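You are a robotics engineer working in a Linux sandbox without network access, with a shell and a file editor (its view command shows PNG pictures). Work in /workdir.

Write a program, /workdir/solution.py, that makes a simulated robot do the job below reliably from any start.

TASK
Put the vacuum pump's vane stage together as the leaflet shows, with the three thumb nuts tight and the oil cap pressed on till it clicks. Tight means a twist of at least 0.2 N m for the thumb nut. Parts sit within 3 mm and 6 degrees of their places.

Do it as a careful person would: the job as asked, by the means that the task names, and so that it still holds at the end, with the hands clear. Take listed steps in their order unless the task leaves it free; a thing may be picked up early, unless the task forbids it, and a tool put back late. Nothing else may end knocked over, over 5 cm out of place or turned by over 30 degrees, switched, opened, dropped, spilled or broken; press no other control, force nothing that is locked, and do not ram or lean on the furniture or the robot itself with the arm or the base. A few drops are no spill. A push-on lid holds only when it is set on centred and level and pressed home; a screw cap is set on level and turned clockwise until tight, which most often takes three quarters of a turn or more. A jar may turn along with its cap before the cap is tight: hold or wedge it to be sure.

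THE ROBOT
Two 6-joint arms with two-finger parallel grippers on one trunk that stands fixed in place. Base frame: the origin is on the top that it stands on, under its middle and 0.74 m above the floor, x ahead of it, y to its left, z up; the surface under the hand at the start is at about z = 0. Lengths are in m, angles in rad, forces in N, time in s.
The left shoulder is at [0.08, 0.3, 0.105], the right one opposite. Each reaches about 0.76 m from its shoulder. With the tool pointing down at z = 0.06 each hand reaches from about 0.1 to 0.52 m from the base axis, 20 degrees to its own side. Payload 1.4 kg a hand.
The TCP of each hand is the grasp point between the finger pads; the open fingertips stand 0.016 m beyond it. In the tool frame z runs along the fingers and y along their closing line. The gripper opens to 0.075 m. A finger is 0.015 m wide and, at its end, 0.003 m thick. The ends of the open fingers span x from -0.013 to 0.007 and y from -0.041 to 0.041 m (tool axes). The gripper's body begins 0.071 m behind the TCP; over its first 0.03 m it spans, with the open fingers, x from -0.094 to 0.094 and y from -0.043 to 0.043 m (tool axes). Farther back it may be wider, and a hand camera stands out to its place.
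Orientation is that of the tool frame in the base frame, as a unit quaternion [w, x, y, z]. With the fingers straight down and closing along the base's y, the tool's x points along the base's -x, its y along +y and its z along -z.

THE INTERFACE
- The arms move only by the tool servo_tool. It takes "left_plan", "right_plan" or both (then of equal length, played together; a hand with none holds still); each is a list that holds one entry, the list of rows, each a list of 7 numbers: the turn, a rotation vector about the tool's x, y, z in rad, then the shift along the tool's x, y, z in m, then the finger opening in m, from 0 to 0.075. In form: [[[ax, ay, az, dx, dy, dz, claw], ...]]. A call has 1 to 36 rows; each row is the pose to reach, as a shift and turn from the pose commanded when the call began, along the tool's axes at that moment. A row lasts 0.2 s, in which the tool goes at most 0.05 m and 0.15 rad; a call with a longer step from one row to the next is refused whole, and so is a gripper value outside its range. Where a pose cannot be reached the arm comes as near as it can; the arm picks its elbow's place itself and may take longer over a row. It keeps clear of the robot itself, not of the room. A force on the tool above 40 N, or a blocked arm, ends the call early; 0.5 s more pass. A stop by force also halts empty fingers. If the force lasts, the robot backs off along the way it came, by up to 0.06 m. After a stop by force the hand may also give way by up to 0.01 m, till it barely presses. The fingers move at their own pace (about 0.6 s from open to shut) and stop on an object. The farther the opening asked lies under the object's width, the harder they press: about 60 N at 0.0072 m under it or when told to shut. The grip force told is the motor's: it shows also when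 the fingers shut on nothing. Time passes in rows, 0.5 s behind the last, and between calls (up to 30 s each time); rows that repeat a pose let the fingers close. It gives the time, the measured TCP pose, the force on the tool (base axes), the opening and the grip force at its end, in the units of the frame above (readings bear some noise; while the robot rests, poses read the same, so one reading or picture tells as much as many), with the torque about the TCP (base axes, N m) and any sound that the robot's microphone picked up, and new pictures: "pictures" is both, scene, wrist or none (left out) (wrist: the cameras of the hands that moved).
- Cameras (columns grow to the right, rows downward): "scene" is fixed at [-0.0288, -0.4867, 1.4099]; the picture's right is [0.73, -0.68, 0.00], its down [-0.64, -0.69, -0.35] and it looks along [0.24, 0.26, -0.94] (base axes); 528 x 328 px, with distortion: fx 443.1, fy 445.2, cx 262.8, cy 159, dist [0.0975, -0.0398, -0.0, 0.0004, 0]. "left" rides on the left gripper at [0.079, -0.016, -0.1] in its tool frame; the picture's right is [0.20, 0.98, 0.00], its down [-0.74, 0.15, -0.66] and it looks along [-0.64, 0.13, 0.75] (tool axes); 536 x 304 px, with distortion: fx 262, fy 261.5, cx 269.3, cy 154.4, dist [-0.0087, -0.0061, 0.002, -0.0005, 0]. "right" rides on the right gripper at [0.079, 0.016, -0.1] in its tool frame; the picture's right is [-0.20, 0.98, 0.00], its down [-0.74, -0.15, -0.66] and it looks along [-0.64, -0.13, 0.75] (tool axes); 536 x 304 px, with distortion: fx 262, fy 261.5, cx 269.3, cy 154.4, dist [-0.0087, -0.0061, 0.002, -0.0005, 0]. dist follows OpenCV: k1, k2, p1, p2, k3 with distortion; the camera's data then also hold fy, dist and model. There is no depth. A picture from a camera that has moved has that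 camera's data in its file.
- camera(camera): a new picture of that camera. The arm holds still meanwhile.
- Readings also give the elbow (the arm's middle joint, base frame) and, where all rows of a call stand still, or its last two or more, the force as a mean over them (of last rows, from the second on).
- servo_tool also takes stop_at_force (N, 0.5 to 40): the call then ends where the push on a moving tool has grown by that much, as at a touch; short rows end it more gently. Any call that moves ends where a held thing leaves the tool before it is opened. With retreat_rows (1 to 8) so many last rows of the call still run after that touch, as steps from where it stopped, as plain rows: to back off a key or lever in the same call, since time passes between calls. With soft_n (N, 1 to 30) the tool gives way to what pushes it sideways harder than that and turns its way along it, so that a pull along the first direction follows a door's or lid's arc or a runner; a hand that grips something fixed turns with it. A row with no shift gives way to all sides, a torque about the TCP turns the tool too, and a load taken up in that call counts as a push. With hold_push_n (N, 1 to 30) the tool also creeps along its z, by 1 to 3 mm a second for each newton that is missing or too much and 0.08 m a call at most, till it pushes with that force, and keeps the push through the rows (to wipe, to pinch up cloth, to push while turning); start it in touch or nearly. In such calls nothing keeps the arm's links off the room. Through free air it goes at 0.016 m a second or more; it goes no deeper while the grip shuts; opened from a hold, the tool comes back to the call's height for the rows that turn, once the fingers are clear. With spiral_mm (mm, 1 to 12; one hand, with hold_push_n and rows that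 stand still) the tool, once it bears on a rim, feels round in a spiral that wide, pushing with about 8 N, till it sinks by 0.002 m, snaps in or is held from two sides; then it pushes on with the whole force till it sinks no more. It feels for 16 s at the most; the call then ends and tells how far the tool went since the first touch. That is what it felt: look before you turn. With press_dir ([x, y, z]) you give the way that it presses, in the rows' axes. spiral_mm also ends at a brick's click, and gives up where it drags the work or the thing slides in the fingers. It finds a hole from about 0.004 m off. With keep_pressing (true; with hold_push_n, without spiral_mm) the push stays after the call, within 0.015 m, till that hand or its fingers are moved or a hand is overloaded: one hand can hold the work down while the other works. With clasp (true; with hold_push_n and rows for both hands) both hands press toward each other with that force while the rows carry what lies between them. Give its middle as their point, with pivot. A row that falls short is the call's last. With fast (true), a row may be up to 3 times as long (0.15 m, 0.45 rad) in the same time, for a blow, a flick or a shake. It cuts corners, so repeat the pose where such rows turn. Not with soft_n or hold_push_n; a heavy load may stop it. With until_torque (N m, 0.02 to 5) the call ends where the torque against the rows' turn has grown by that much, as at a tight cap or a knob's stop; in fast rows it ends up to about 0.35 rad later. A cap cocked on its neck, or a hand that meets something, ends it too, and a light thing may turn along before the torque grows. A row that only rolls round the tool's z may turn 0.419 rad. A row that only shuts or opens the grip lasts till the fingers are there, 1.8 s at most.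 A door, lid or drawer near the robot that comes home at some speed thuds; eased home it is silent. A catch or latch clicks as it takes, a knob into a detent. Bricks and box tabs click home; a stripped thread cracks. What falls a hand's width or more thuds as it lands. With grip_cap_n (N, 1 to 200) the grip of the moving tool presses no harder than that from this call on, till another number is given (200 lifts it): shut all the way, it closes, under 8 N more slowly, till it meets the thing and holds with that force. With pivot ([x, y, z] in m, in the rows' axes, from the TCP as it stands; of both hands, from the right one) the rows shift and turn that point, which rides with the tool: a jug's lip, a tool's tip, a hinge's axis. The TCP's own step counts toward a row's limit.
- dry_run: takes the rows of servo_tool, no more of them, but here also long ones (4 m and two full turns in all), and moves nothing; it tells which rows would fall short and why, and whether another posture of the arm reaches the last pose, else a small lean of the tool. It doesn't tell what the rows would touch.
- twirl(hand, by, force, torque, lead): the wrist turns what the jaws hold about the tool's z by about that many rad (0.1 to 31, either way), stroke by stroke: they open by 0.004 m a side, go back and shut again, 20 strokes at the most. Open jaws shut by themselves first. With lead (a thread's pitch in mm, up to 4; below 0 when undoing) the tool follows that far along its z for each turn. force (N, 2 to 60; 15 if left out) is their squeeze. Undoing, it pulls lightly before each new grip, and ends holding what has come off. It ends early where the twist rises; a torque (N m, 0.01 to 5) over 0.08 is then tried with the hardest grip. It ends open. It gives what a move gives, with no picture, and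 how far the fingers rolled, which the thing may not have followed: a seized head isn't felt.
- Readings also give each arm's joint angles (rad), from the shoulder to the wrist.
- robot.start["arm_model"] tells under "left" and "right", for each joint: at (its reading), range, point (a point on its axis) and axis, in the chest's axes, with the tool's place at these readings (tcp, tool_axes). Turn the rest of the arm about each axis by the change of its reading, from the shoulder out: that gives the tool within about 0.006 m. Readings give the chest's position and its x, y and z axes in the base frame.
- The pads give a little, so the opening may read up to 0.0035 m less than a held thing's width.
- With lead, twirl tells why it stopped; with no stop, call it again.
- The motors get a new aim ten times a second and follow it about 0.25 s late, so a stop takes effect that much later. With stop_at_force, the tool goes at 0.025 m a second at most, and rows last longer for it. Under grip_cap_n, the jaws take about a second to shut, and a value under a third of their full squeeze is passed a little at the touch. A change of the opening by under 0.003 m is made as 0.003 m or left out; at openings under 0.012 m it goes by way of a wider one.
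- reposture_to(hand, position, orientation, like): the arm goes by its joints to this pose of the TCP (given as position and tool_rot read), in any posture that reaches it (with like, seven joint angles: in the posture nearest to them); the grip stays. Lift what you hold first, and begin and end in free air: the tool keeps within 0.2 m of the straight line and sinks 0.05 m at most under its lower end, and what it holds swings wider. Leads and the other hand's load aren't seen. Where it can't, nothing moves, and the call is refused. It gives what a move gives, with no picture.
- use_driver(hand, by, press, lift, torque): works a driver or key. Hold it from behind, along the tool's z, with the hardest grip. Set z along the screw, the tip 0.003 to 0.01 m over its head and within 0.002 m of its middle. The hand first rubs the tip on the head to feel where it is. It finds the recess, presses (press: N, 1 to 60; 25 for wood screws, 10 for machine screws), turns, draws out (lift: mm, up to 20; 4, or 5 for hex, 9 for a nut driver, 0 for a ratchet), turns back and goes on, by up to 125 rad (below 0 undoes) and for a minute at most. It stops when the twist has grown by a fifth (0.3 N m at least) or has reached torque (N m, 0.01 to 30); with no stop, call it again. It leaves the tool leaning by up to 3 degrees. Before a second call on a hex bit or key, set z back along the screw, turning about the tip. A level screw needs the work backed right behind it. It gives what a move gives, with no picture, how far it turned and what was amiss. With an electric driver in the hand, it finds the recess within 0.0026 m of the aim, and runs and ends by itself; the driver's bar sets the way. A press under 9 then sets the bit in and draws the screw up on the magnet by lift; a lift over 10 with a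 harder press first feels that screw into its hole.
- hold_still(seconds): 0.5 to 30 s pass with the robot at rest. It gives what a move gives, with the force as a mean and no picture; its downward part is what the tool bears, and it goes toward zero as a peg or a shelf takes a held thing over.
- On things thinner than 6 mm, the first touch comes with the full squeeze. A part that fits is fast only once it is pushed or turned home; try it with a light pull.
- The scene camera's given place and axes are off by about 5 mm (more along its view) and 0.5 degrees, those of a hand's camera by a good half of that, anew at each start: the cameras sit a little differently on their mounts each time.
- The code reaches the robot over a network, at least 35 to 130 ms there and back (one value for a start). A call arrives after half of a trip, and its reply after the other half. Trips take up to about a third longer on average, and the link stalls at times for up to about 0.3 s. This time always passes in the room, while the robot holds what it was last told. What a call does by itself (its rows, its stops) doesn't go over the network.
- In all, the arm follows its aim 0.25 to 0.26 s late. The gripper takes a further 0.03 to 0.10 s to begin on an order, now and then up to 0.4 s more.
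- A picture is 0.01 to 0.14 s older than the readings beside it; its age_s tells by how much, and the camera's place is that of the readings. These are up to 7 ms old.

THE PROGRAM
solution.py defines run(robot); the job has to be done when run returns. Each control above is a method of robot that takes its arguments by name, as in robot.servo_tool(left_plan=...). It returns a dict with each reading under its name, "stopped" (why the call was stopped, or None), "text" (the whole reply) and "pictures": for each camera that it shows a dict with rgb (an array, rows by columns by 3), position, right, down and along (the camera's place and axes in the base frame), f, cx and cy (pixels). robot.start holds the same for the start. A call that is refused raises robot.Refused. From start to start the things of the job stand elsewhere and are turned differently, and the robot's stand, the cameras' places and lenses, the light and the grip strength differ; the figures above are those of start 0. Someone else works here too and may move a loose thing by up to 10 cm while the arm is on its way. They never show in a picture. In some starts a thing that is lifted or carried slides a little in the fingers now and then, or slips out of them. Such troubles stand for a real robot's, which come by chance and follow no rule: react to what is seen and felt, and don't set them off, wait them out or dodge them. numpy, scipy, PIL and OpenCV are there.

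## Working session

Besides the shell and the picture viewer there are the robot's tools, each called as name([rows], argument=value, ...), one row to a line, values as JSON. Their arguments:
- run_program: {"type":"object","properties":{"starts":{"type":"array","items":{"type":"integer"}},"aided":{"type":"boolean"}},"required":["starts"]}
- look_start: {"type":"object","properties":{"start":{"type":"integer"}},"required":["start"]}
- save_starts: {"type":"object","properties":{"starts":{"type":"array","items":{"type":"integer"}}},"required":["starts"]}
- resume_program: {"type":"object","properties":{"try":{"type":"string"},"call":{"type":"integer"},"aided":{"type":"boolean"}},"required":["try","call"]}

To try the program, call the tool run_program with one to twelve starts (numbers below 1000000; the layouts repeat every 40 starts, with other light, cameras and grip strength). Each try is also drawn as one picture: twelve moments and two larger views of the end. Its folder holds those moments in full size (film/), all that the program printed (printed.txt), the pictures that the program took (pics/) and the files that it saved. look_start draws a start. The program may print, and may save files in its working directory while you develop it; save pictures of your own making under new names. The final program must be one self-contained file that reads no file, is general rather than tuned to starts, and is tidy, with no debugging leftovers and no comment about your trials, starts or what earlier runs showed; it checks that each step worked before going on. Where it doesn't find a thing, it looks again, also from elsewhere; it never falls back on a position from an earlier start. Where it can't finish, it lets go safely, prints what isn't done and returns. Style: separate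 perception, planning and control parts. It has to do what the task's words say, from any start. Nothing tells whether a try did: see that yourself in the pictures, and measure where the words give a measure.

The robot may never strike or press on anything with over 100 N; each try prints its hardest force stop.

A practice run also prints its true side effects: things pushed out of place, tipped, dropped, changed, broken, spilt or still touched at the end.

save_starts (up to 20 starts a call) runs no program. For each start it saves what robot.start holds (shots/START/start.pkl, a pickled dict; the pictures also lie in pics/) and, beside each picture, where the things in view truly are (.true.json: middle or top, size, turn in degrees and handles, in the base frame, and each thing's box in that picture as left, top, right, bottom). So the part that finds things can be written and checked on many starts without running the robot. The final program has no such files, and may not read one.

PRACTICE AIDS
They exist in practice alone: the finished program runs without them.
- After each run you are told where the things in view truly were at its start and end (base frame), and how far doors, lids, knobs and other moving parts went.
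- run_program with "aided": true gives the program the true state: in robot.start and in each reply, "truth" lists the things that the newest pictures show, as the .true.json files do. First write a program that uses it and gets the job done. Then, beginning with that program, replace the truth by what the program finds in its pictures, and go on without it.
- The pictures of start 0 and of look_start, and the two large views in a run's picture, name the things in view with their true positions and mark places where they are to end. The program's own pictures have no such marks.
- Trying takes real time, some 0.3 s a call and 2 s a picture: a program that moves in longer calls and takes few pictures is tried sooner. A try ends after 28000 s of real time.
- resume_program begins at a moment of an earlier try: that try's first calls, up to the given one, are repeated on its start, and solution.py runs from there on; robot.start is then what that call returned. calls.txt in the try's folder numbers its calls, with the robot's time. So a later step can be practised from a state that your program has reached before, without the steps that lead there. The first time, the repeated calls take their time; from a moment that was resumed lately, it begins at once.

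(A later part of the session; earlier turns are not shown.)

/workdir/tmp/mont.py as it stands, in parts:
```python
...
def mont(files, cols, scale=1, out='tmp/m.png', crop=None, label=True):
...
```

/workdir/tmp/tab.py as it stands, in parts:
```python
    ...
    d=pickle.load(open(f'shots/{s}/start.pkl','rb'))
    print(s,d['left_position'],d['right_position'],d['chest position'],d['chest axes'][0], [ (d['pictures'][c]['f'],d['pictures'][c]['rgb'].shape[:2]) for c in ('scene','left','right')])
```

View /workdir/tmp/a.png

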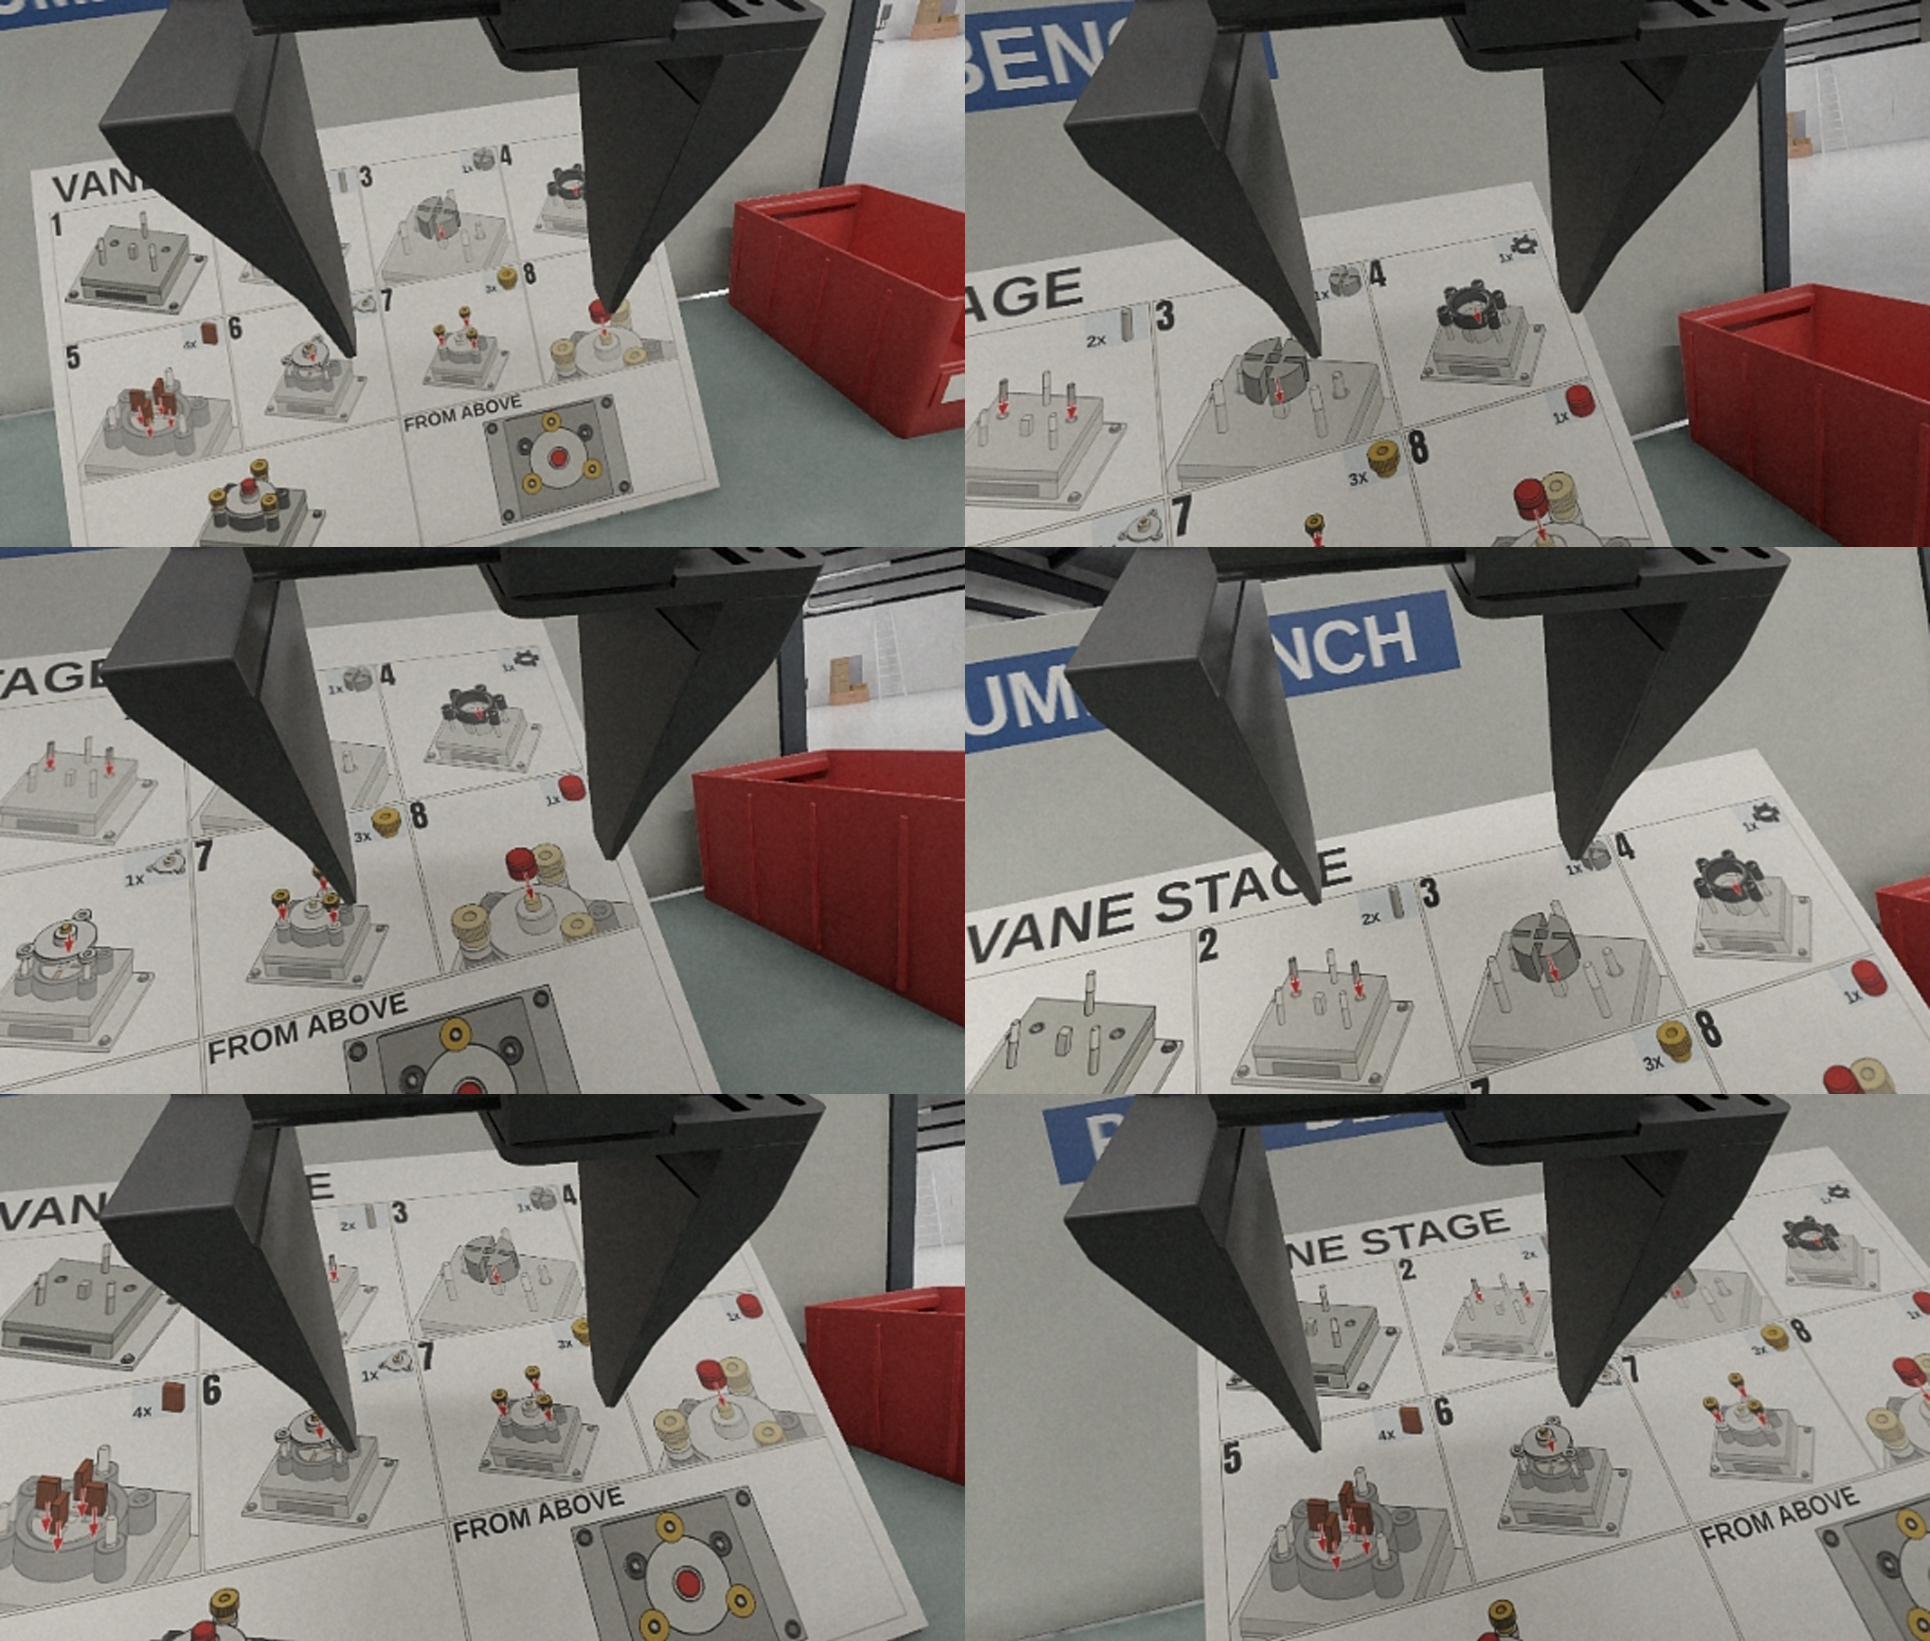

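```bash
cd /workdir; cat > tmp/kin0.py <<'E'
import pickle,numpy as np
from scipy.spatial.transform import Rotation as Rot
np.set_printoptions(precision=4,suppress=True,linewidth=150)
idx=[0,1,3,4,5,6]
for h in ('left','right'):
    P=[];A=[];T=[];X=[]
    for s in range(40):
        m=pickle.load(open(f'shots/{s}/start.pkl','rb'))['arm_model'][h]
        pts=np.array(m['point'])[idx]; ax=np.array(m['axis'])[idx]; q=np.array(m['at'])[idx]
        ax/=np.linalg.norm(ax,axis=1)[:,None]
        tcp=np.array(m['tcp']); R=np.array(m['tool_axes']).T
        for j in range(6):
            Q=Rot.from_rotvec(-q[j]*ax[j]).as_matrix(); c=pts[j].copy()
            for k in range(j+1,6):
                pts[k]=c+Q@(pts[k]-c); ax[k]=Q@ax[k]
            tcp=c+Q@(tcp-c); R=Q@R
        P.append(pts);A.append(ax);T.append(tcp);X.append(R)
    print(h); print(np.mean(P,0),np.std(P,0).max()); print(np.mean(A,0),np.std(A,0).max()); print(np.mean(T,0),np.std(T,0)); print(np.mean(X,0),np.std(X,0).max())
# camera in tool
def R_of(q): return Rot.from_quat([q[1],q[2],q[3],q[0]]).as_matrix()
for h in ('left','right'):
    L=[]
    for s in range(40):
        d=pickle.load(open(f'shots/{s}/start.pkl','rb'))
        c=d['pictures'][h]; R=R_of(d[h+'_tool_rot']); p=np.array(d[h+'_position'])
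        L.append(np.r_[R.T@(c['position']-p),R.T@c['right'],R.T@c['down'],R.T@c['along'],c['f'],c['fy'],c['cx'],c['cy'],c['dist'][:4]])
    print(np.mean(L,0)); print(np.std(L,0))
E
python3 tmp/kin0.py
```

```text
left
[[ 0.06    0.3    -0.0409]
 [ 0.08    0.3    -0.    ]
 [ 0.08    0.3     0.264 ]
 [ 0.02    0.3     0.509 ]
 [-0.0195  0.3     0.583 ]
 [ 0.02    0.2647  0.583 ]] 6.403024020278657e-05
[[ 0.  0. -1.]
 [ 0.  1.  0.]
 [ 0.  1.  0.]
 [ 0.  1.  0.]
 [-1.  0.  0.]
 [ 0.  1. -0.]] 9.028808896615561e-05
[0.064  0.1337 0.583 ] [0.0001 0.     0.0001]
[[ 1.  0. -0.]
 [-0.  0. -1.]
 [-0.  1.  0.]] 9.919918537372942e-05
right
[[ 0.06   -0.3    -0.0409]
 [ 0.08   -0.3    -0.    ]
 [ 0.08   -0.3     0.264 ]
 [ 0.02   -0.3     0.509 ]
 [-0.0195 -0.3     0.583 ]
 [ 0.02   -0.2647  0.583 ]] 7.647648291507924e-05
[[ 0.  0.  1.]
 [ 0.  1.  0.]
 [ 0.  1.  0.]
 [ 0.  1. -0.]
 [ 1. -0.  0.]
 [ 0.  1. -0.]] 9.873722126140082e-05
[ 0.064  -0.1337  0.583 ] [0.0001 0.     0.0001]
[[ 1.  0.  0.]
 [-0.  0.  1.]
 [ 0. -1. -0.]] 0.00012991111909742354
[  0.0787  -0.0163  -0.1004   0.2029   0.9792   0.0002  -0.7386   0.1531  -0.6566  -0.643    0.1331   0.7543 262.     261.5    269.3    154.4
  -0.0087  -0.0061   0.002   -0.0005]
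[0.0004 0.0002 0.0003 0.0012 0.0002 0.0011 0.0008 0.0013 0.0008 0.0008 0.001  0.0007 0.     0.     0.     0.     0.     0.     0.     0.    ]
[  0.0786   0.0165  -0.1     -0.2032   0.9791   0.0001  -0.7384  -0.1532  -0.6568  -0.6431  -0.1335   0.7541 262.     261.5    269.3    154.4
  -0.0087  -0.0061   0.002   -0.0005]
[0.0007 0.0006 0.0002 0.0013 0.0003 0.0011 0.0007 0.0011 0.0007 0.0007 0.0013 0.0006 0.     0.     0.     0.     0.     0.     0.     0.    ]
```

View /workdir/runs/004_start2/film.png

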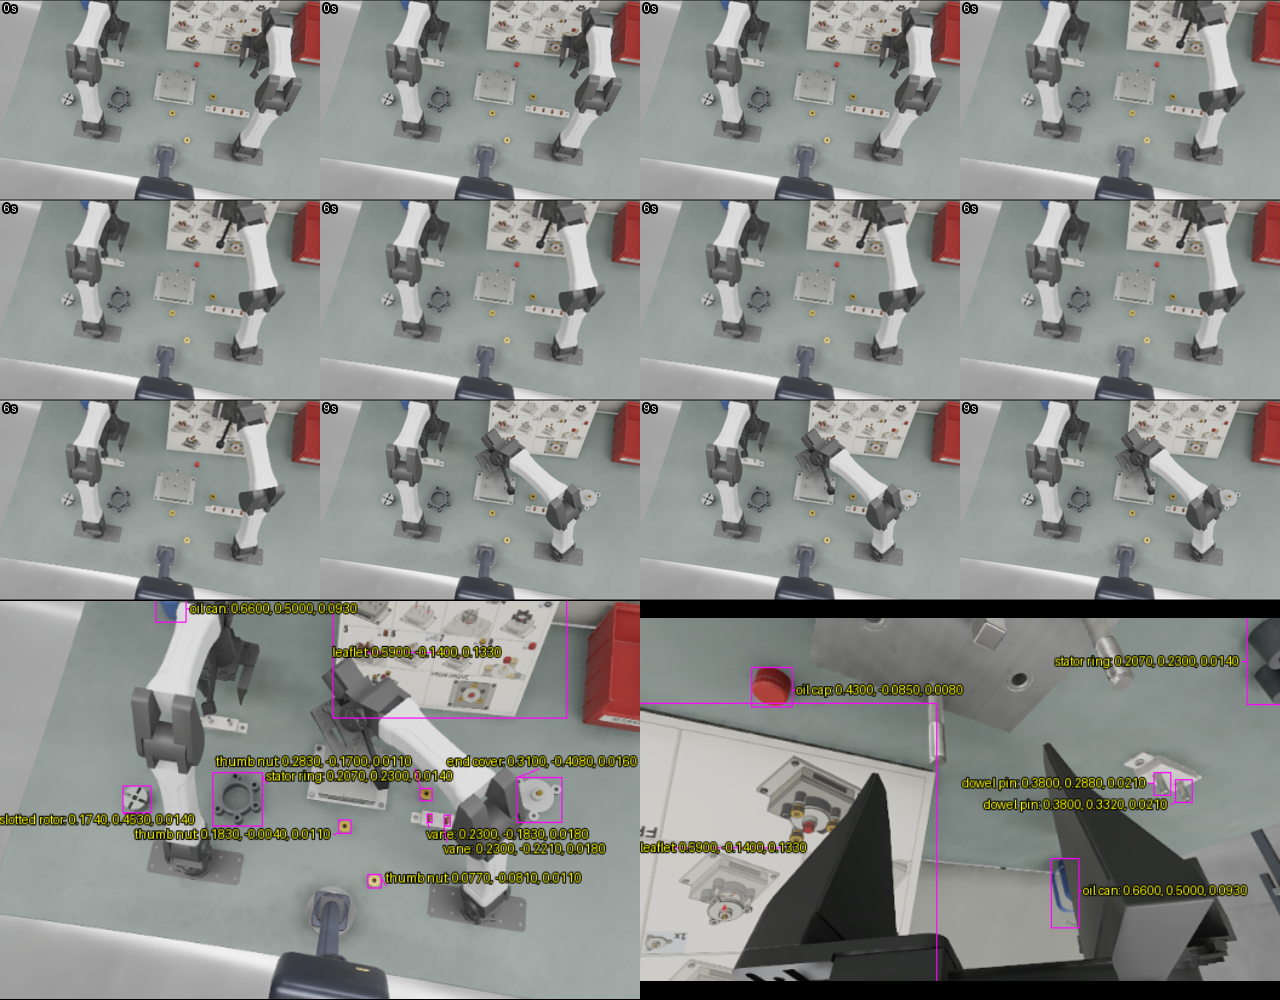

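```bash
mkdir -p /workdir/dev; cd /workdir; cat > dev/kin.py <<'E'
import numpy as np
from scipy.spatial.transform import Rotation as Rot
np.set_printoptions(precision=4,suppress=True,linewidth=170)
def R_of(q): return Rot.from_quat([q[1],q[2],q[3],q[0]]).as_matrix()
def q_of(R):
    q=Rot.from_matrix(R).as_quat(); return [float(q[3]),float(q[0]),float(q[1]),float(q[2])]
def expm(v): return Rot.from_rotvec(v).as_matrix()
def logm(R): return Rot.from_matrix(R).as_rotvec()
def pose(R,p):
    T=np.eye(4); T[:3,:3]=R; T[:3,3]=p; return T
def inv(T): return pose(T[:3,:3].T,-T[:3,:3].T@T[:3,3])
DOWN=np.diag([-1.,1,-1])
def ori(yaw=0,pitch=0,roll=0):
    return Rot.from_euler('z',yaw,degrees=True).as_matrix()@Rot.from_euler('y',-pitch,degrees=True).as_matrix()@Rot.from_euler('x',roll,degrees=True).as_matrix()@DOWN
LO=np.array([-2.58309,-1.53589,0.03491,-1.53589,0.03491,-2.05949]); HI=np.array([3.01942,2.05949,3.05433,1.53589,3.10669,2.05949])
def chain(h):
    s=1 if h=='left' else -1
    pts=np.array([[.06,.3*s,-.0409],[.08,.3*s,0],[.08,.3*s,.264],[.02,.3*s,.509],[-.0195,.3*s,.583],[.02,.2647*s,.583]])+[0,0,.105]
    ax=np.array([[0,0,-s],[0,1,0],[0,1,0],[0,1,0],[-s,0,0],[0,1,0]],float)
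    T=pose(np.array([[1,0,0],[0,0,-s],[0,s,0]],float).T,[.064,.1337*s,.688])
    return pts,ax,T
def fk(h,q,jac=False):
    pts,ax,T0=chain(h)
    M=np.eye(4); A=[];P=[]
    for j in range(6):
        A.append(M[:3,:3]@ax[j]); P.append(M[:3,:3]@pts[j]+M[:3,3])
        Q=expm(ax[j]*q[j]); M=M@pose(Q,pts[j]-Q@pts[j])
    T=M@T0
    if not jac: return T
    A=np.array(A);P=np.array(P)
    return T,np.r_[np.cross(A,T[:3,3]-P).T,A.T],P,A
def ik(h,T):
    s=1 if h=='left' else -1
    x,z=T[:3,0],T[:3,2]
    W=T[:3,3]-.1663*z-.044*x-[.06,.3*s,.105]
    az=np.arctan2(W[1],W[0]); r=np.array([np.cos(az),np.sin(az),0]); n=np.array([-r[1],r[0],0])
    phi=np.arctan2(z@r,z[2])%(2*np.pi)
    q5=np.arccos(np.clip(-s*(z@n),-1,1))
    a,b=W@r-.02-.074*np.sin(phi),W[2]-.074*np.cos(phi)
    l1,l2=.264,np.hypot(.06,.245); d=np.hypot(a,b)
    c=(d*d-l1*l1-l2*l2)/(2*l1*l2)
    if abs(c)>1: return None
    e=np.arccos(c)
    q2=np.arctan2(a,b)-np.arctan2(l2*np.sin(e),l1+l2*np.cos(e)); q3=e+np.arctan2(.06,.245)
    q=np.array([-s*az,q2,q3,phi-q2-q3,q5,0])
    R=fk(h,q)[:3,:3].T@T[:3,:3]
    q[5]=-s*np.arctan2(R[1,0],R[0,0])
    return q
def ok(q,m=0.0): return q is not None and (q>LO+m).all() and (q<HI-m).all()
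def joints(r,h): return np.array(r[h+'_joint angles'])[[0,1,3,4,5,6]]
def read(r,h): return pose(R_of(r[h+'_tool_rot']),r[h+'_position'])
if __name__=='__main__':
    import pickle
    for s in (0,1,12):
        d=pickle.load(open(f'/workdir/shots/{s}/start.pkl','rb'))
        for h in('left','right'):
            q=joints(d,h); T=read(d,h)
            print(h,q,ik(h,T),ik(h,fk(h,q))-q,(inv(T)@fk(h,q))[:3,3],logm((inv(T)@fk(h,q))[:3,:3]))
    for roll in (0,60,110):
        print('roll',roll)
        for r in np.arange(0.1,0.6,0.04):
            zs=[z for z in np.arange(0.0,0.3,0.005) if ok(ik('left',pose(ori(roll),[.06+r,.3,z])))]
            print(f'{r:.2f}',(round(min(zs),3),round(max(zs),3)) if zs else None,end='; ')
        print()
E
python3 dev/kin.py | sed 's/np.float64//g'
```

```text
left [0.012 0.433 1.333 1.37  1.553 0.017] [ 0.0119  0.4335  1.3313  1.3705  1.5529 -0.0179] [ 0.0154  1.1327  0.0689  1.9398  0.0355 -3.1262] [0.0003 0.     0.0002] [ 3.1415  0.0016 -0.0011]
right [0.009 0.447 1.288 1.41  1.553 0.017] [ 0.0082  0.4467  1.2882  1.4106  1.5527 -0.0162] [ 0.0154  1.0929  0.1454 -4.3802  0.0356 -3.1262] [-0.0002  0.0003  0.0001] [-3.1413 -0.     -0.0006]
left [0.012 0.433 1.356 1.353 1.553 0.019] [ 0.0116  0.4308  1.3569  1.3517  1.5528 -0.0176] [ 0.0155  1.1503  0.0398 -4.332   0.0356 -3.1261] [ 0.0001 -0.0002  0.0005] [ 3.1414 -0.0016 -0.0042]
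right [-1.087  0.393  1.388  1.382  1.578 -1.068] [-1.0877  0.3928  1.3886  1.3818  1.5773  1.0676] [-0.0066  1.1382  0.1433 -4.4232 -0.0145  3.135 ] [-0.0002 -0.0001 -0.0001] [-3.141   0.0017  0.0008]
left [-1.089  0.394  1.421  1.326  1.574 -1.066] [-1.0892  0.3945  1.4212  1.3278  1.5743  1.0671] [-0.0029  1.185   0.0175  1.9392 -0.0064  3.1387] [-0.0003  0.0003 -0.0002] [ 3.1396 -0.0016  0.0023]
right [0.009 0.447 1.285 1.419 1.552 0.017] [ 0.0076  0.445   1.2869  1.4174  1.5507 -0.0155] [ 0.0164  1.0853  0.1683 -4.3956  0.0377 -3.1252] [-0.0001  0.0003  0.0002] [-3.1403 -0.0002  0.0026]
roll 0
0.10 ((0.0), (0.145)); 0.14 ((0.0), (0.165)); 0.18 ((0.0), (0.175)); 0.22 ((0.0), (0.18)); 0.26 ((0.0), (0.175)); 0.30 ((0.0), (0.165)); 0.34 ((0.0), (0.15)); 0.38 ((0.0), (0.125)); 0.42 ((0.0), (0.09)); 0.46 ((0.0), (0.03)); 0.50 None; 0.54 None; 0.58 None; 
roll 60
0.10 ((0.0), (0.14)); 0.14 ((0.0), (0.16)); 0.18 ((0.0), (0.17)); 0.22 ((0.0), (0.175)); 0.26 ((0.0), (0.175)); 0.30 ((0.0), (0.17)); 0.34 ((0.0), (0.16)); 0.38 ((0.0), (0.14)); 0.42 ((0.0), (0.11)); 0.46 ((0.0), (0.065)); 0.50 None; 0.54 None; 0.58 None; 
roll 110
0.10 ((0.0), (0.115)); 0.14 ((0.0), (0.14)); 0.18 ((0.0), (0.16)); 0.22 ((0.0), (0.17)); 0.26 ((0.0), (0.175)); 0.30 ((0.0), (0.175)); 0.34 ((0.0), (0.17)); 0.38 ((0.0), (0.16)); 0.42 ((0.0), (0.135)); 0.46 ((0.0), (0.105)); 0.50 ((0.0), (0.06)); 0.54 None; 0.58 None; 
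```

```bash
cd /workdir; sed -i 's/\[0,s,0\]\],float).T,/[0,s,0]],float),/' dev/kin.py; python3 dev/kin.py | sed 's/np.float64//g' | head -6
```

```text
left [0.012 0.433 1.333 1.37  1.553 0.017] [0.0119 0.4335 1.3313 1.3705 1.5529 0.0179] [ 0. -0.  0.  0.  0.  0.] [0.0003 0.     0.0002] [-0.0001  0.0007  0.001 ]
right [0.009 0.447 1.288 1.41  1.553 0.017] [0.0082 0.4467 1.2882 1.4106 1.5527 0.0162] [ 0.  0. -0. -0.  0.  0.] [-0.0002  0.0003  0.0001] [ 0.0002 -0.0004  0.    ]
left [0.012 0.433 1.356 1.353 1.553 0.019] [0.0116 0.4308 1.3569 1.3517 1.5528 0.0176] [-0. -0.  0. -0.  0. -0.] [ 0.0001 -0.0002  0.0005] [-0.0002  0.0027 -0.001 ]
right [-1.087  0.393  1.388  1.382  1.578 -1.068] [-1.0877  0.3928  1.3886  1.3818  1.5773 -1.0676] [-0. -0.  0. -0.  0.  0.] [-0.0002 -0.0001 -0.0001] [ 0.0006  0.0005 -0.0011]
left [-1.089  0.394  1.421  1.326  1.574 -1.066] [-1.0892  0.3945  1.4212  1.3278  1.5743 -1.0671] [ 0. -0.  0. -0.  0.  0.] [-0.0003  0.0003 -0.0002] [-0.002  -0.0015 -0.001 ]
right [0.009 0.447 1.285 1.419 1.552 0.017] [0.0076 0.445  1.2869 1.4174 1.5507 0.0155] [ 0. -0.  0. -0.  0.  0.] [-0.0001  0.0003  0.0002] [0.0013 0.0016 0.0001]
```

```bash
cd /workdir; cat > dev/mo.py <<'E'
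from kin import *
import pickle
class Rob:
    def __init__(s,robot):
        s.r=robot; s.log=[]; s.last=robot.start; s.cmd={}; s.gap={'left':.075,'right':.075}
    def rec(s,kind,h,r,**k):
        if 'left_position' in r: s.last=r
        s.log.append(dict(kind=kind,h=h,r=r,cmd=dict(s.cmd),last=s.last if 'left_position' not in r else None,**k))
        if r.get('stopped'): print('STOP',r['stopped'])
        return r
    def q(s,h): return joints(s.last,h)
    def T(s,h): return read(s.last,h)
    def repo(s,h,T):
        r=s.r.reposture_to(hand=h,position=[float(v) for v in T[:3,3]],orientation=q_of(T[:3,:3]))
        s.cmd[h]=T.copy(); return s.rec('repo',h,r)
    def rows(s,h,Ts,gap=None,**k):
        if gap is not None: s.gap[h]=gap
        k.setdefault('pictures','none')
        r=None
        for i in range(0,len(Ts),36):
            I=inv(s.cmd[h]); rows=[[*map(float,logm((I@T)[:3,:3])),*map(float,(I@T)[:3,3]),s.gap[h]] for T in Ts[i:i+36]]
            r=s.r.servo_tool(**{h+'_plan':[rows]},**k)
            s.cmd[h]=Ts[i:i+36][-1].copy(); s.rec('rows',h,r,k=k)
        return r
    def goq(s,h,q,hold=0,step=.04,**k):
        q0=ik(h,s.cmd[h]); n=1
        while True:
            Ts=[fk(h,q0+(q-q0)*i/n) for i in range(n+1)]
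            D=[inv(a)@b for a,b in zip(Ts,Ts[1:])]
            if max(max(np.linalg.norm(d[:3,3])/step,np.linalg.norm(logm(d[:3,:3]))/.14) for d in D)<=1: break
            n+=1
        return s.rows(h,Ts[1:]+Ts[-1:]*hold,**k)
    def go(s,h,T,**k):
        q=ik(h,T)
        if not ok(q,0.01): print('unreachable',T[:3,3],q); return None
        return s.goq(h,q,**k)
    def pic(s,h):
        return s.rec('pic',h,s.r.camera(camera=h))
    def save(s,n='log.pkl'): pickle.dump(s.log,open(n,'wb'))
E
cat > solution.py <<'E'
import sys; sys.path.insert(0,'/workdir/dev')
from mo import *
def run(robot):
    R=Rob(robot)
    for h,s in (('right',-1),('left',1)):
        R.repo(h,pose(ori(0),[.36,.3*s,.12]))
        q0=ik(h,R.cmd[h]); print(h,'repo',R.q(h)-q0)
        for j in range(6):
            A=0.03 if j<3 else 0.08
            seq=np.r_[np.linspace(0,A,5)[1:],np.linspace(A,-A,9)[1:],np.linspace(-A,0,5)[1:]]
            out=[]
            for d in seq:
                q=q0.copy(); q[j]+=d
                R.goq(h,q); out.append((R.q(h)-q0)[j])
            print(j,'cmd',np.round(seq*1000),'\n  got',np.round(np.array(out)*1000,0),' all',np.round((R.q(h)-q0)*1000))
        for i in range(3):
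            r=robot.hold_still(seconds=2.0); R.rec('hold',h,r); print(np.round((R.q(h)-q0)*1000),r[h+'_position'],r[h+'_ft_force'])
    R.save()
E
```

```text
(no output)
```

run_program(starts=[2])

```text
start 2: the program ran to its end; ended at 164 s after 200 calls; force stops 0; side effects: none; picture: runs/005_start2/film.png
truly, at the start (base frame, m): dowel pin middle [0.38, 0.332, 0.021], turned -90.0 degrees; dowel pin middle [0.38, 0.288, 0.021], turned -90.0 degrees; slotted rotor middle [0.174, 0.453, 0.014], turned -105.0 degrees; stator ring middle [0.207, 0.23, 0.014], turned 164.0 degrees; vane middle [0.23, -0.183, 0.018], turned 0.0 degrees; vane middle [0.23, -0.221, 0.018], turned 0.0 degrees; vane middle [0.23, -0.259, 0.018], turned 0.0 degrees; vane middle [0.23, -0.297, 0.018], turned 0.0 degrees; end cover middle [0.31, -0.408, 0.016], turned 86.0 degrees; thumb nut middle [0.077, -0.081, 0.011], turned -102.0 degrees; thumb nut middle [0.183, -0.004, 0.011], turned 142.0 degrees; thumb nut middle [0.283, -0.17, 0.011], turned -129.0 degrees; oil cap middle [0.43, -0.085, 0.008], turned 7.0 degrees; leaflet middle [0.59, -0.14, 0.133], turned -88.0 degrees; oil can middle [0.66, 0.5, 0.093], turned -75.0 degrees; parts bin middle [0.62, -0.58, 0.063], turned -92.0 degrees
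truly, at the end (base frame, m): dowel pin middle [0.38, 0.332, 0.021], turned -90.0 degrees; dowel pin middle [0.38, 0.288, 0.021], turned -90.0 degrees; slotted rotor middle [0.174, 0.453, 0.014], turned -105.0 degrees; stator ring middle [0.207, 0.23, 0.014], turned 164.0 degrees; vane middle [0.23, -0.183, 0.018], turned 0.0 degrees; vane middle [0.23, -0.221, 0.018], turned 0.0 degrees; vane middle [0.23, -0.259, 0.018], turned 0.0 degrees; vane middle [0.23, -0.297, 0.018], turned 0.0 degrees; end cover middle [0.31, -0.408, 0.016], turned 86.0 degrees; thumb nut middle [0.077, -0.081, 0.011], turned -102.0 degrees; thumb nut middle [0.183, -0.004, 0.011], turned 142.0 degrees; thumb nut middle [0.283, -0.17, 0.011], turned -129.0 degrees; oil cap middle [0.43, -0.085, 0.008], turned 7.0 degrees; leaflet middle [0.59, -0.14, 0.133], turned -88.0 degrees; oil can middle [0.66, 0.5, 0.093], turned -75.0 degrees; parts bin middle [0.62, -0.58, 0.063], turned -92.0 degrees
15.  15.  15.   5.   1. -16. -20. -20. -20. -20. -16.]  all [ -3.   4. -16.  15. -14.   9.]
3 cmd [ 20.  40.  60.  80.  60.  40.  20.   0. -20. -40. -60. -80. -60. -40. -20.   0.] 
  got [ 17.  22.  31.  53.  55.  50.  48.  27.  11. -13. -34. -53. -57. -55. -48. -32.]  all [ -2.   4.  -7. -32. -14.   9.]
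4 cmd [ 20.  40.  60.  80.  60.  40.  20.   0. -20. -40. -60. -80. -60. -40. -20.   0.] 
  got [ -4.  19.  40.  59.  61.  59.  43.  21.   0. -16. -40. -58. -61. -58. -40. -25.]  all [ -3.   4.  -6. -15. -25.   7.]
5 cmd [ 20.  40.  60.  80.  60.  40.  20.   0. -20. -40. -60. -80. -60. -40. -20.   0.] 
  got [  9.  21.  38.  65.  65.  58.  42.  21.  -0. -19. -38. -59. -61. -59. -42. -21.]  all [ -2.   3.  -4. -17. -14. -21.]
[ -2.   3.  -4. -17. -14. -19.] [0.3647, -0.2991, 0.1194] [0.7, 0.4, 1.6]
[ -2.   3.  -2. -17. -14. -19.] [0.3646, -0.2991, 0.1193] [1.1, 0.4, 0.3]
[ -2.   3.  -2. -17. -14. -17.] [0.3644, -0.2991, 0.1193] [0.5, 0.1, 0.7]
left repo [ 0.007   0.0197 -0.0158  0.0255 -0.0188  0.017 ]
0 cmd [  8.  15.  22.  30.  22.  15.   8.   0.  -8. -15. -22. -30. -22. -15.  -8.   0.] 
  got [  9.  10.  12.  16.  16.  14.  10.   7.   0.  -9. -16. -24. -24. -21. -17. -14.]  all [-14.  18.  -6.  15. -16.   9.]
1 cmd [  8.  15.  22.  30.  22.  15.   8.   0.  -8. -15. -22. -30. -22. -15.  -8.   0.] 
  got [18. 18. 20. 20. 20. 18. 20. 18. 18. 13.  8.  3. -1. -1. -1. -1.]  all [ -5.  -1.  -4.  13. -14.   7.]
2 cmd [  8.  15.  22.  30.  22.  15.   8.   0.  -8. -15. -22. -30. -22. -15.  -8.   0.] 
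  got [ -2.   0.   8.  24.  24.  22.  22.  19.  17.   7.   0. -16. -16. -16. -16. -14.]  all [ -3.  -1. -14.  13. -14.   7.]
3 cmd [ 20.  40.  60.  80.  60.  40.  20.   0. -20. -40. -60. -80. -60. -40. -20.   0.] 
  got [ 15.  18.  34.  52.  57.  53.  46.  25.   6. -17. -34. -55. -58. -55. -44. -29.]  all [ -3.  -1.  -7. -29. -14.   7.]
4 cmd [ 20.  40.  60.  80.  60.  40.  20.   0. -20. -40. -60. -80. -60. -40. -20.   0.] 
  got [ -5.  17.  40.  59.  59.  57.  45.  22.   3. -16. -37. -56. -58. -56. -44. -23.]  all [ -3.  -1.  -6. -18. -23.   7.]
5 cmd [ 20.  40.  60.  80.  60.  40.  20.   0. -20. -40. -60. -80. -60. -40. -20.   0.] 
  got [  9.  19.  40.  61.  63.  56.  40.  23.  -2. -21. -42. -63. -63. -61. -42. -23.]  all [ -2.  -1.  -4. -18. -16. -23.]
[ -2.  -1.  -4. -18. -16. -19.] [0.3648, 0.2991, 0.12] [0.3, 0.1, 0.3]
[ -2.  -1.  -2. -17. -16. -16.] [0.3646, 0.2987, 0.1199] [0.5, 0.5, 0.3]
[ -2.  -1.  -2. -17. -16. -16.] [0.3643, 0.2988, 0.12] [0.3, -0.4, 0.3]
```

```bash
cd /workdir; head -9 runs/005_start2/printed.txt; python3 - <<'E'
import sys; sys.path.insert(0,'dev')
from mo import *
L=pickle.load(open('runs/005_start2/log.pkl','rb'))
print(L[5]['r']['text'])
for e in L[17:34]:
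    h=e['h']; print(np.round((ik(h,e['cmd'][h])-ik(h,read(e['r'],h)))*1000,1), e['r'][h+'_ft_force'], e['r'][h+'_ft_torque'])
E
```

```text
right repo [ 0.009   0.0217 -0.0178  0.0365 -0.0178  0.016 ]
0 cmd [  8.  15.  22.  30.  22.  15.   8.   0.  -8. -15. -22. -30. -22. -15.  -8.   0.] 
  got [  9.  14.  16.  17.  17.  14.  12.   5.   3.  -9. -14. -23. -23. -17. -16. -12.]  all [-12.  20.  -7.  17. -18.   9.]
1 cmd [  8.  15.  22.  30.  22.  15.   8.   0.  -8. -15. -22. -30. -22. -15.  -8.   0.] 
  got [20. 20. 20. 20. 20. 20. 20. 20. 18. 16. 15.  6.  4.  4.  4.  4.]  all [ -5.   4.  -7.  15. -14.   9.]
2 cmd [  8.  15.  22.  30.  22.  15.   8.   0.  -8. -15. -22. -30. -22. -15.  -8.   0.] 
  got [ -6.  -4.   8.  15.  15.  15.  15.  15.   5.   1. -16. -20. -20. -20. -20. -16.]  all [ -3.   4. -16.  15. -14.   9.]
3 cmd [ 20.  40.  60.  80.  60.  40.  20.   0. -20. -40. -60. -80. -60. -40. -20.   0.] 
  got [ 17.  22.  31.  53.  55.  50.  48.  27.  11. -13. -34. -53. -57. -55. -48. -32.]  all [ -2.   4.  -7. -32. -14.   9.]
time_s: 4.7
left_position: [0.4001, 0.2918, 0.1152]
left_tool_rot: [0.003, -0.005, 1.0, -0.011]
left_ft_force: [-0.1, 0.1, 0.2]
left_ft_torque: [-0.02, 0.05, -0.03]
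left_finger_gap: 0.0749
left_grip_force: 0.1
left_joint angles: [0.01, 0.435, 0.0, 1.333, 1.37, 1.55, 0.021]
left_elbow: [0.1912, 0.2991, 0.345]
right_position: [0.3588, -0.2914, 0.1184]
right_tool_rot: [-0.013, -0.003, 1.0, 0.009]
right_ft_force: [3.0, 0.1, 0.4]
right_ft_torque: [0.01, 0.02, -0.04]
right_finger_gap: 0.0749
right_grip_force: 0.1
right_joint angles: [0.017, 0.295, 0.0, 1.517, 1.356, 1.553, 0.01]
right_elbow: [0.157, -0.2982, 0.3581]
right joints allow a turn about the tool's z of: [2.094, -2.094]
chest position: [0.0002, 0.0001, 0.105]
chest axes: [[1.0, 0.0, 0.0], [0.0, 1.0, 0.0], [0.0, 0.0, 1.0]]
[ 12.7 -12.5   8.2 -18.2  17.9  -9. ] [1.0, -0.9, 0.2] [0.01, 0.03, -0.01]
[ 12.7  -5.4   8.4 -18.   17.9  -9. ] [-0.6, -0.2, 0.1] [0.02, 0.02, 0.0]
[ 12.4   2.1   8.  -17.6  18.   -9.3] [0.5, -0.1, 0.4] [0.02, 0.08, 0.01]
[ 10.6  10.    6.7 -16.7  16.   -9.2] [-0.3, 0.4, 0.3] [0.02, 0.06, -0.02]
[ 10.3   2.9   6.6 -16.9  16.   -9.4] [-0.1, -0.8, -0.1] [0.06, 0.05, -0.02]
[ 10.3  -4.6   7.  -17.3  16.   -9.4] [-0.4, 0.3, 0.5] [0.02, 0.0, -0.01]
[ 11.  -12.5   7.8 -17.8  18.   -8.7] [1.0, -1.0, 0.1] [0.01, 0.06, -0.04]
[ 11.  -18.1   6.6 -16.5  18.   -8.8] [0.8, -1.1, 0.4] [-0.01, 0.02, -0.03]
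[ 11.  -26.    7.5 -17.   18.   -8.8] [-0.3, -1.9, 0.1] [0.02, 0.03, -0.01]
[  9.2 -32.    7.9 -16.9  16.   -8.6] [2.1, 0.3, 0.4] [0.02, 0.05, 0.03]
[  7.8 -35.3   7.2 -16.4  16.   -8.1] [1.8, -1.0, -0.5] [0.03, 0.01, -0.01]
[  4.5 -37.2   8.2 -17.   14.   -9.4] [1.0, 0.3, -0.1] [0.09, 0.0, 0.0]
[  5.5 -25.5   7.6 -16.5  16.   -8.4] [1.9, -0.2, -0.2] [0.01, 0.03, -0.03]
[  5.2 -18.    6.8 -15.7  16.   -8.7] [0.4, -0.2, 0.7] [0.04, 0.03, -0.02]
[  4.9 -10.1   5.9 -15.2  16.   -7. ] [0.1, 0.4, 0.2] [0.02, 0.04, -0.01]
[  4.5  -4.5   7.5 -17.   14.   -9.4] [0.9, 0.6, 1.1] [-0.02, 0.01, 0.04]
[  4.2  -2.5  11.3 -15.2  14.   -9.7] [1.1, -0.1, 1.2] [0.02, 0.02, -0.01]
```

```bash
cd /workdir; cat >> dev/mo.py <<'E'
def cam_mount(h):
    s=1 if h=='left' else -1
    R=np.array([[.203*s,.9792,0],[-.7385,.1531*s,-.6567],[-.643,.1333*s,.7542]]).T
    u,_,vt=np.linalg.svd(R)
    return pose(u@vt,[.0787,-.0164*s,-.1002])
HAND=np.array([[0,.04,.016],[0,-.04,.016],[0,.085,-.07],[0,-.085,-.07],[.1,0,-.085],[-.09,0,-.08],[.1,.03,-.1],[.1,-.03,-.1]])
def low(T): return (HAND@T[:3,:3].T+T[:3,3])[:,2].min()
def views(h,tgt,n,rng,dist=(.13,.2),zmin=.06,maxtilt=45):
    out=[]
    from itertools import count
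    for it in count():
        if len(out)>=n*15 or it>40000: break
        R=ori(rng.uniform(-180,180),rng.uniform(-maxtilt,maxtilt*.3),rng.uniform(-15,15))
        M=cam_mount(h); d=np.array([rng.uniform(-.1,.1),-.24,1]); d/=np.linalg.norm(d)
        p=np.array(tgt)-R@(M[:3,:3]@d*rng.uniform(*dist)+M[:3,3])
        T=pose(R,p); q=ik(h,T)
        if ok(q,.06) and low(T)>zmin and abs(q[0])<1.6 and p[0]<.46 and np.hypot(*(T@M)[:2,3])>.12: out.append((q,T))
    # spread out
    sel=[out[0]]
    while len(sel)<min(n,len(out)):
        sel.append(max(out,key=lambda o:min(np.linalg.norm((o[1]@M)[:3,3]-(s_[1]@M)[:3,3]) for s_ in sel)))
    sel.sort(key=lambda o:o[0][5]); return sel
def safe_goq(R,h,q,zmin):
    q0=ik(h,R.cmd[h])
    for lift in np.arange(0,1,.05):
        m=(q0+q)/2; m[2]-=lift
        if all(low(fk(h,a+(b-a)*t))>zmin-.005 for a,b in((q0,m),(m,q)) for t in np.linspace(.2,.8,5)): break
    if lift>0: R.goq(h,m)
    R.goq(h,q,hold=2)
E
cat > solution.py <<'E'
import sys,time; sys.path.insert(0,'/workdir/dev')
from mo import *
def run(robot):
    R=Rob(robot); rng=np.random.default_rng(0); t0=time.time()
    for h,s in (('right',-1),('left',1)):
        R.repo(h,pose(ori(0),[.36,.3*s,.13])); home=ik(h,R.cmd[h])
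        for q,T in views(h,[.32,0,.05],12,rng,dist=(.17,.25),zmin=.125):
            safe_goq(R,h,q,.125); R.pic(h)
        safe_goq(R,h,home,.12)
        tg=[[.31,-.408,.01],[.23,-.24,.015],[.283,-.17,.01]] if s<0 else [[.38,.31,.02],[.207,.23,.015],[.174,.453,.015]]
        for t in tg:
            for q,T in views(h,t,5,rng,dist=(.13,.16),zmin=.06):
                safe_goq(R,h,q,.06); R.pic(h)
            safe_goq(R,h,home,.06)
        print(time.time()-t0)
    R.save()
E
cd dev; python3 -c "
from mo import *
rng=np.random.default_rng(0)
for q,T in views('right',[.32,0,.05],12,rng,dist=(.17,.25),zmin=.125): print(q,T[:3,3])
for t in [[.31,-.408,.01],[.23,-.24,.015],[.283,-.17,.01]]: print(len(views('right',t,5,rng,dist=(.13,.16),zmin=.06)))
"
```

```text
[ 0.6766  0.2893  1.3622  1.3385  1.2836 -1.961 ] [ 0.3652 -0.0446  0.1584]
[ 1.3681  0.4273  1.4904  1.4055  2.2594 -1.2541] [0.2626 0.0003 0.1479]
[ 0.7844  0.2541  1.4308  1.287   1.3932 -1.0801] [ 0.3192 -0.0537  0.1477]
[ 0.7916  0.3661  1.2901  1.3381  1.4819 -0.2392] [ 0.3076 -0.0431  0.1461]
[0.9704 0.3013 1.3447 1.3068 1.7129 0.472 ] [ 0.2631 -0.01    0.154 ]
[0.3043 0.3834 1.5507 1.3322 0.7891 1.1605] [ 0.3324 -0.0616  0.1587]
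[0.9551 0.3579 1.2431 1.4126 1.7377 1.286 ] [0.267  0.0169 0.1603]
[0.5209 0.2047 1.5691 1.1918 1.1358 1.6228] [ 0.3211 -0.0234  0.1701]
[0.3247 0.4574 1.4692 1.2899 0.8339 1.6236] [ 0.3712 -0.043   0.1454]
[0.5348 0.4955 1.2405 1.4293 1.1719 1.6493] [ 0.3468 -0.0081  0.1459]
[0.9498 0.3249 1.2795 1.3666 1.7657 1.8757] [0.2888 0.0353 0.1674]
[0.7748 0.2291 1.4737 1.2084 1.5511 1.8967] [0.3137 0.0113 0.1594]
Traceback (most recent call last):
  File "<string>", line 5, in <module>
    for t in [[.31,-.408,.01],[.23,-.24,.015],[.283,-.17,.01]]: print(len(views('right',t,5,rng,dist=(.13,.16),zmin=.06)))
                                                                          ~~~~~^^^^^^^^^^^^^^^^^^^^^^^^^^^^^^^^^^^^^^^^^
  File "/workdir/dev/mo.py", line 58, in views
    sel=[out[0]]
         ~~~^^^
IndexError: list index out of range
```

```bash
cd /workdir; sed -i 's/dist=(.13,.16),zmin=.06/dist=(.15,.19),zmin=.058/' solution.py; cd dev; python3 -c "
from mo import *
rng=np.random.default_rng(0)
for t in [[.31,-.408,.01],[.23,-.24,.015],[.283,-.17,.01]]: print(len(views('right',t,5,rng,dist=(.15,.19),zmin=.058)))
for t in [[.38,.31,.02],[.207,.23,.015],[.174,.453,.015]]: print(len(views('left',t,5,rng,dist=(.15,.19),zmin=.058)))
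"
```

```text
5
5
5
5
5
5
```

run_program(starts=[2], aided=true)

```text
start 2: the program ran to its end; ended at 183 s after 128 calls; force stops 0; side effects: none; picture: runs/006_start2/film.png
truly, at the start (base frame, m): dowel pin middle [0.38, 0.332, 0.021], turned -90.0 degrees; dowel pin middle [0.38, 0.288, 0.021], turned -90.0 degrees; slotted rotor middle [0.174, 0.453, 0.014], turned -105.0 degrees; stator ring middle [0.207, 0.23, 0.014], turned 164.0 degrees; vane middle [0.23, -0.183, 0.018], turned 0.0 degrees; vane middle [0.23, -0.221, 0.018], turned 0.0 degrees; vane middle [0.23, -0.259, 0.018], turned 0.0 degrees; vane middle [0.23, -0.297, 0.018], turned 0.0 degrees; end cover middle [0.31, -0.408, 0.016], turned 86.0 degrees; thumb nut middle [0.077, -0.081, 0.011], turned -102.0 degrees; thumb nut middle [0.183, -0.004, 0.011], turned 142.0 degrees; thumb nut middle [0.283, -0.17, 0.011], turned -129.0 degrees; oil cap middle [0.43, -0.085, 0.008], turned 7.0 degrees; leaflet middle [0.59, -0.14, 0.133], turned -88.0 degrees; oil can middle [0.66, 0.5, 0.093], turned -75.0 degrees; parts bin middle [0.62, -0.58, 0.063], turned -92.0 degrees
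truly, at the end (base frame, m): slotted rotor middle [0.174, 0.453, 0.014], turned -105.0 degrees; stator ring middle [0.207, 0.23, 0.014], turned 164.0 degrees; vane middle [0.23, -0.183, 0.018], turned 0.0 degrees; vane middle [0.23, -0.221, 0.018], turned 0.0 degrees; vane middle [0.23, -0.259, 0.018], turned 0.0 degrees; vane middle [0.23, -0.297, 0.018], turned 0.0 degrees; end cover middle [0.31, -0.408, 0.016], turned 86.0 degrees; thumb nut middle [0.077, -0.081, 0.011], turned -102.0 degrees; thumb nut middle [0.183, -0.004, 0.011], turned 142.0 degrees; thumb nut middle [0.283, -0.17, 0.011], turned -129.0 degrees; oil cap middle [0.43, -0.085, 0.008], turned 7.0 degrees; leaflet middle [0.59, -0.14, 0.133], turned -88.0 degrees; oil can middle [0.66, 0.5, 0.093], turned -75.0 degrees; parts bin middle [0.62, -0.58, 0.063], turned -92.0 degrees
66.04379272460938
123.9017059803009
```

```bash
cd /workdir; python3 - <<'E'
import sys; sys.path.insert(0,'dev'); sys.path.insert(0,'tmp')
from mo import *; from mont import *
L=[e for e in pickle.load(open('runs/006_start2/log.pkl','rb')) if e['kind']=='pic']
ims=[]
for i,e in enumerate(L):
    im=e['r']['pictures'][e['h']]['rgb'][::-1,::-1,::-1].copy(); cv2.putText(im,str(i),(5,20),0,.7,(0,255,255),2); ims.append(im)
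mont(ims[:12],3,1.15,'tmp/a.png')
mont(ims[12:27]+ims[39:],5,.72,'tmp/b.png')
E
```

```text
(no output)
```

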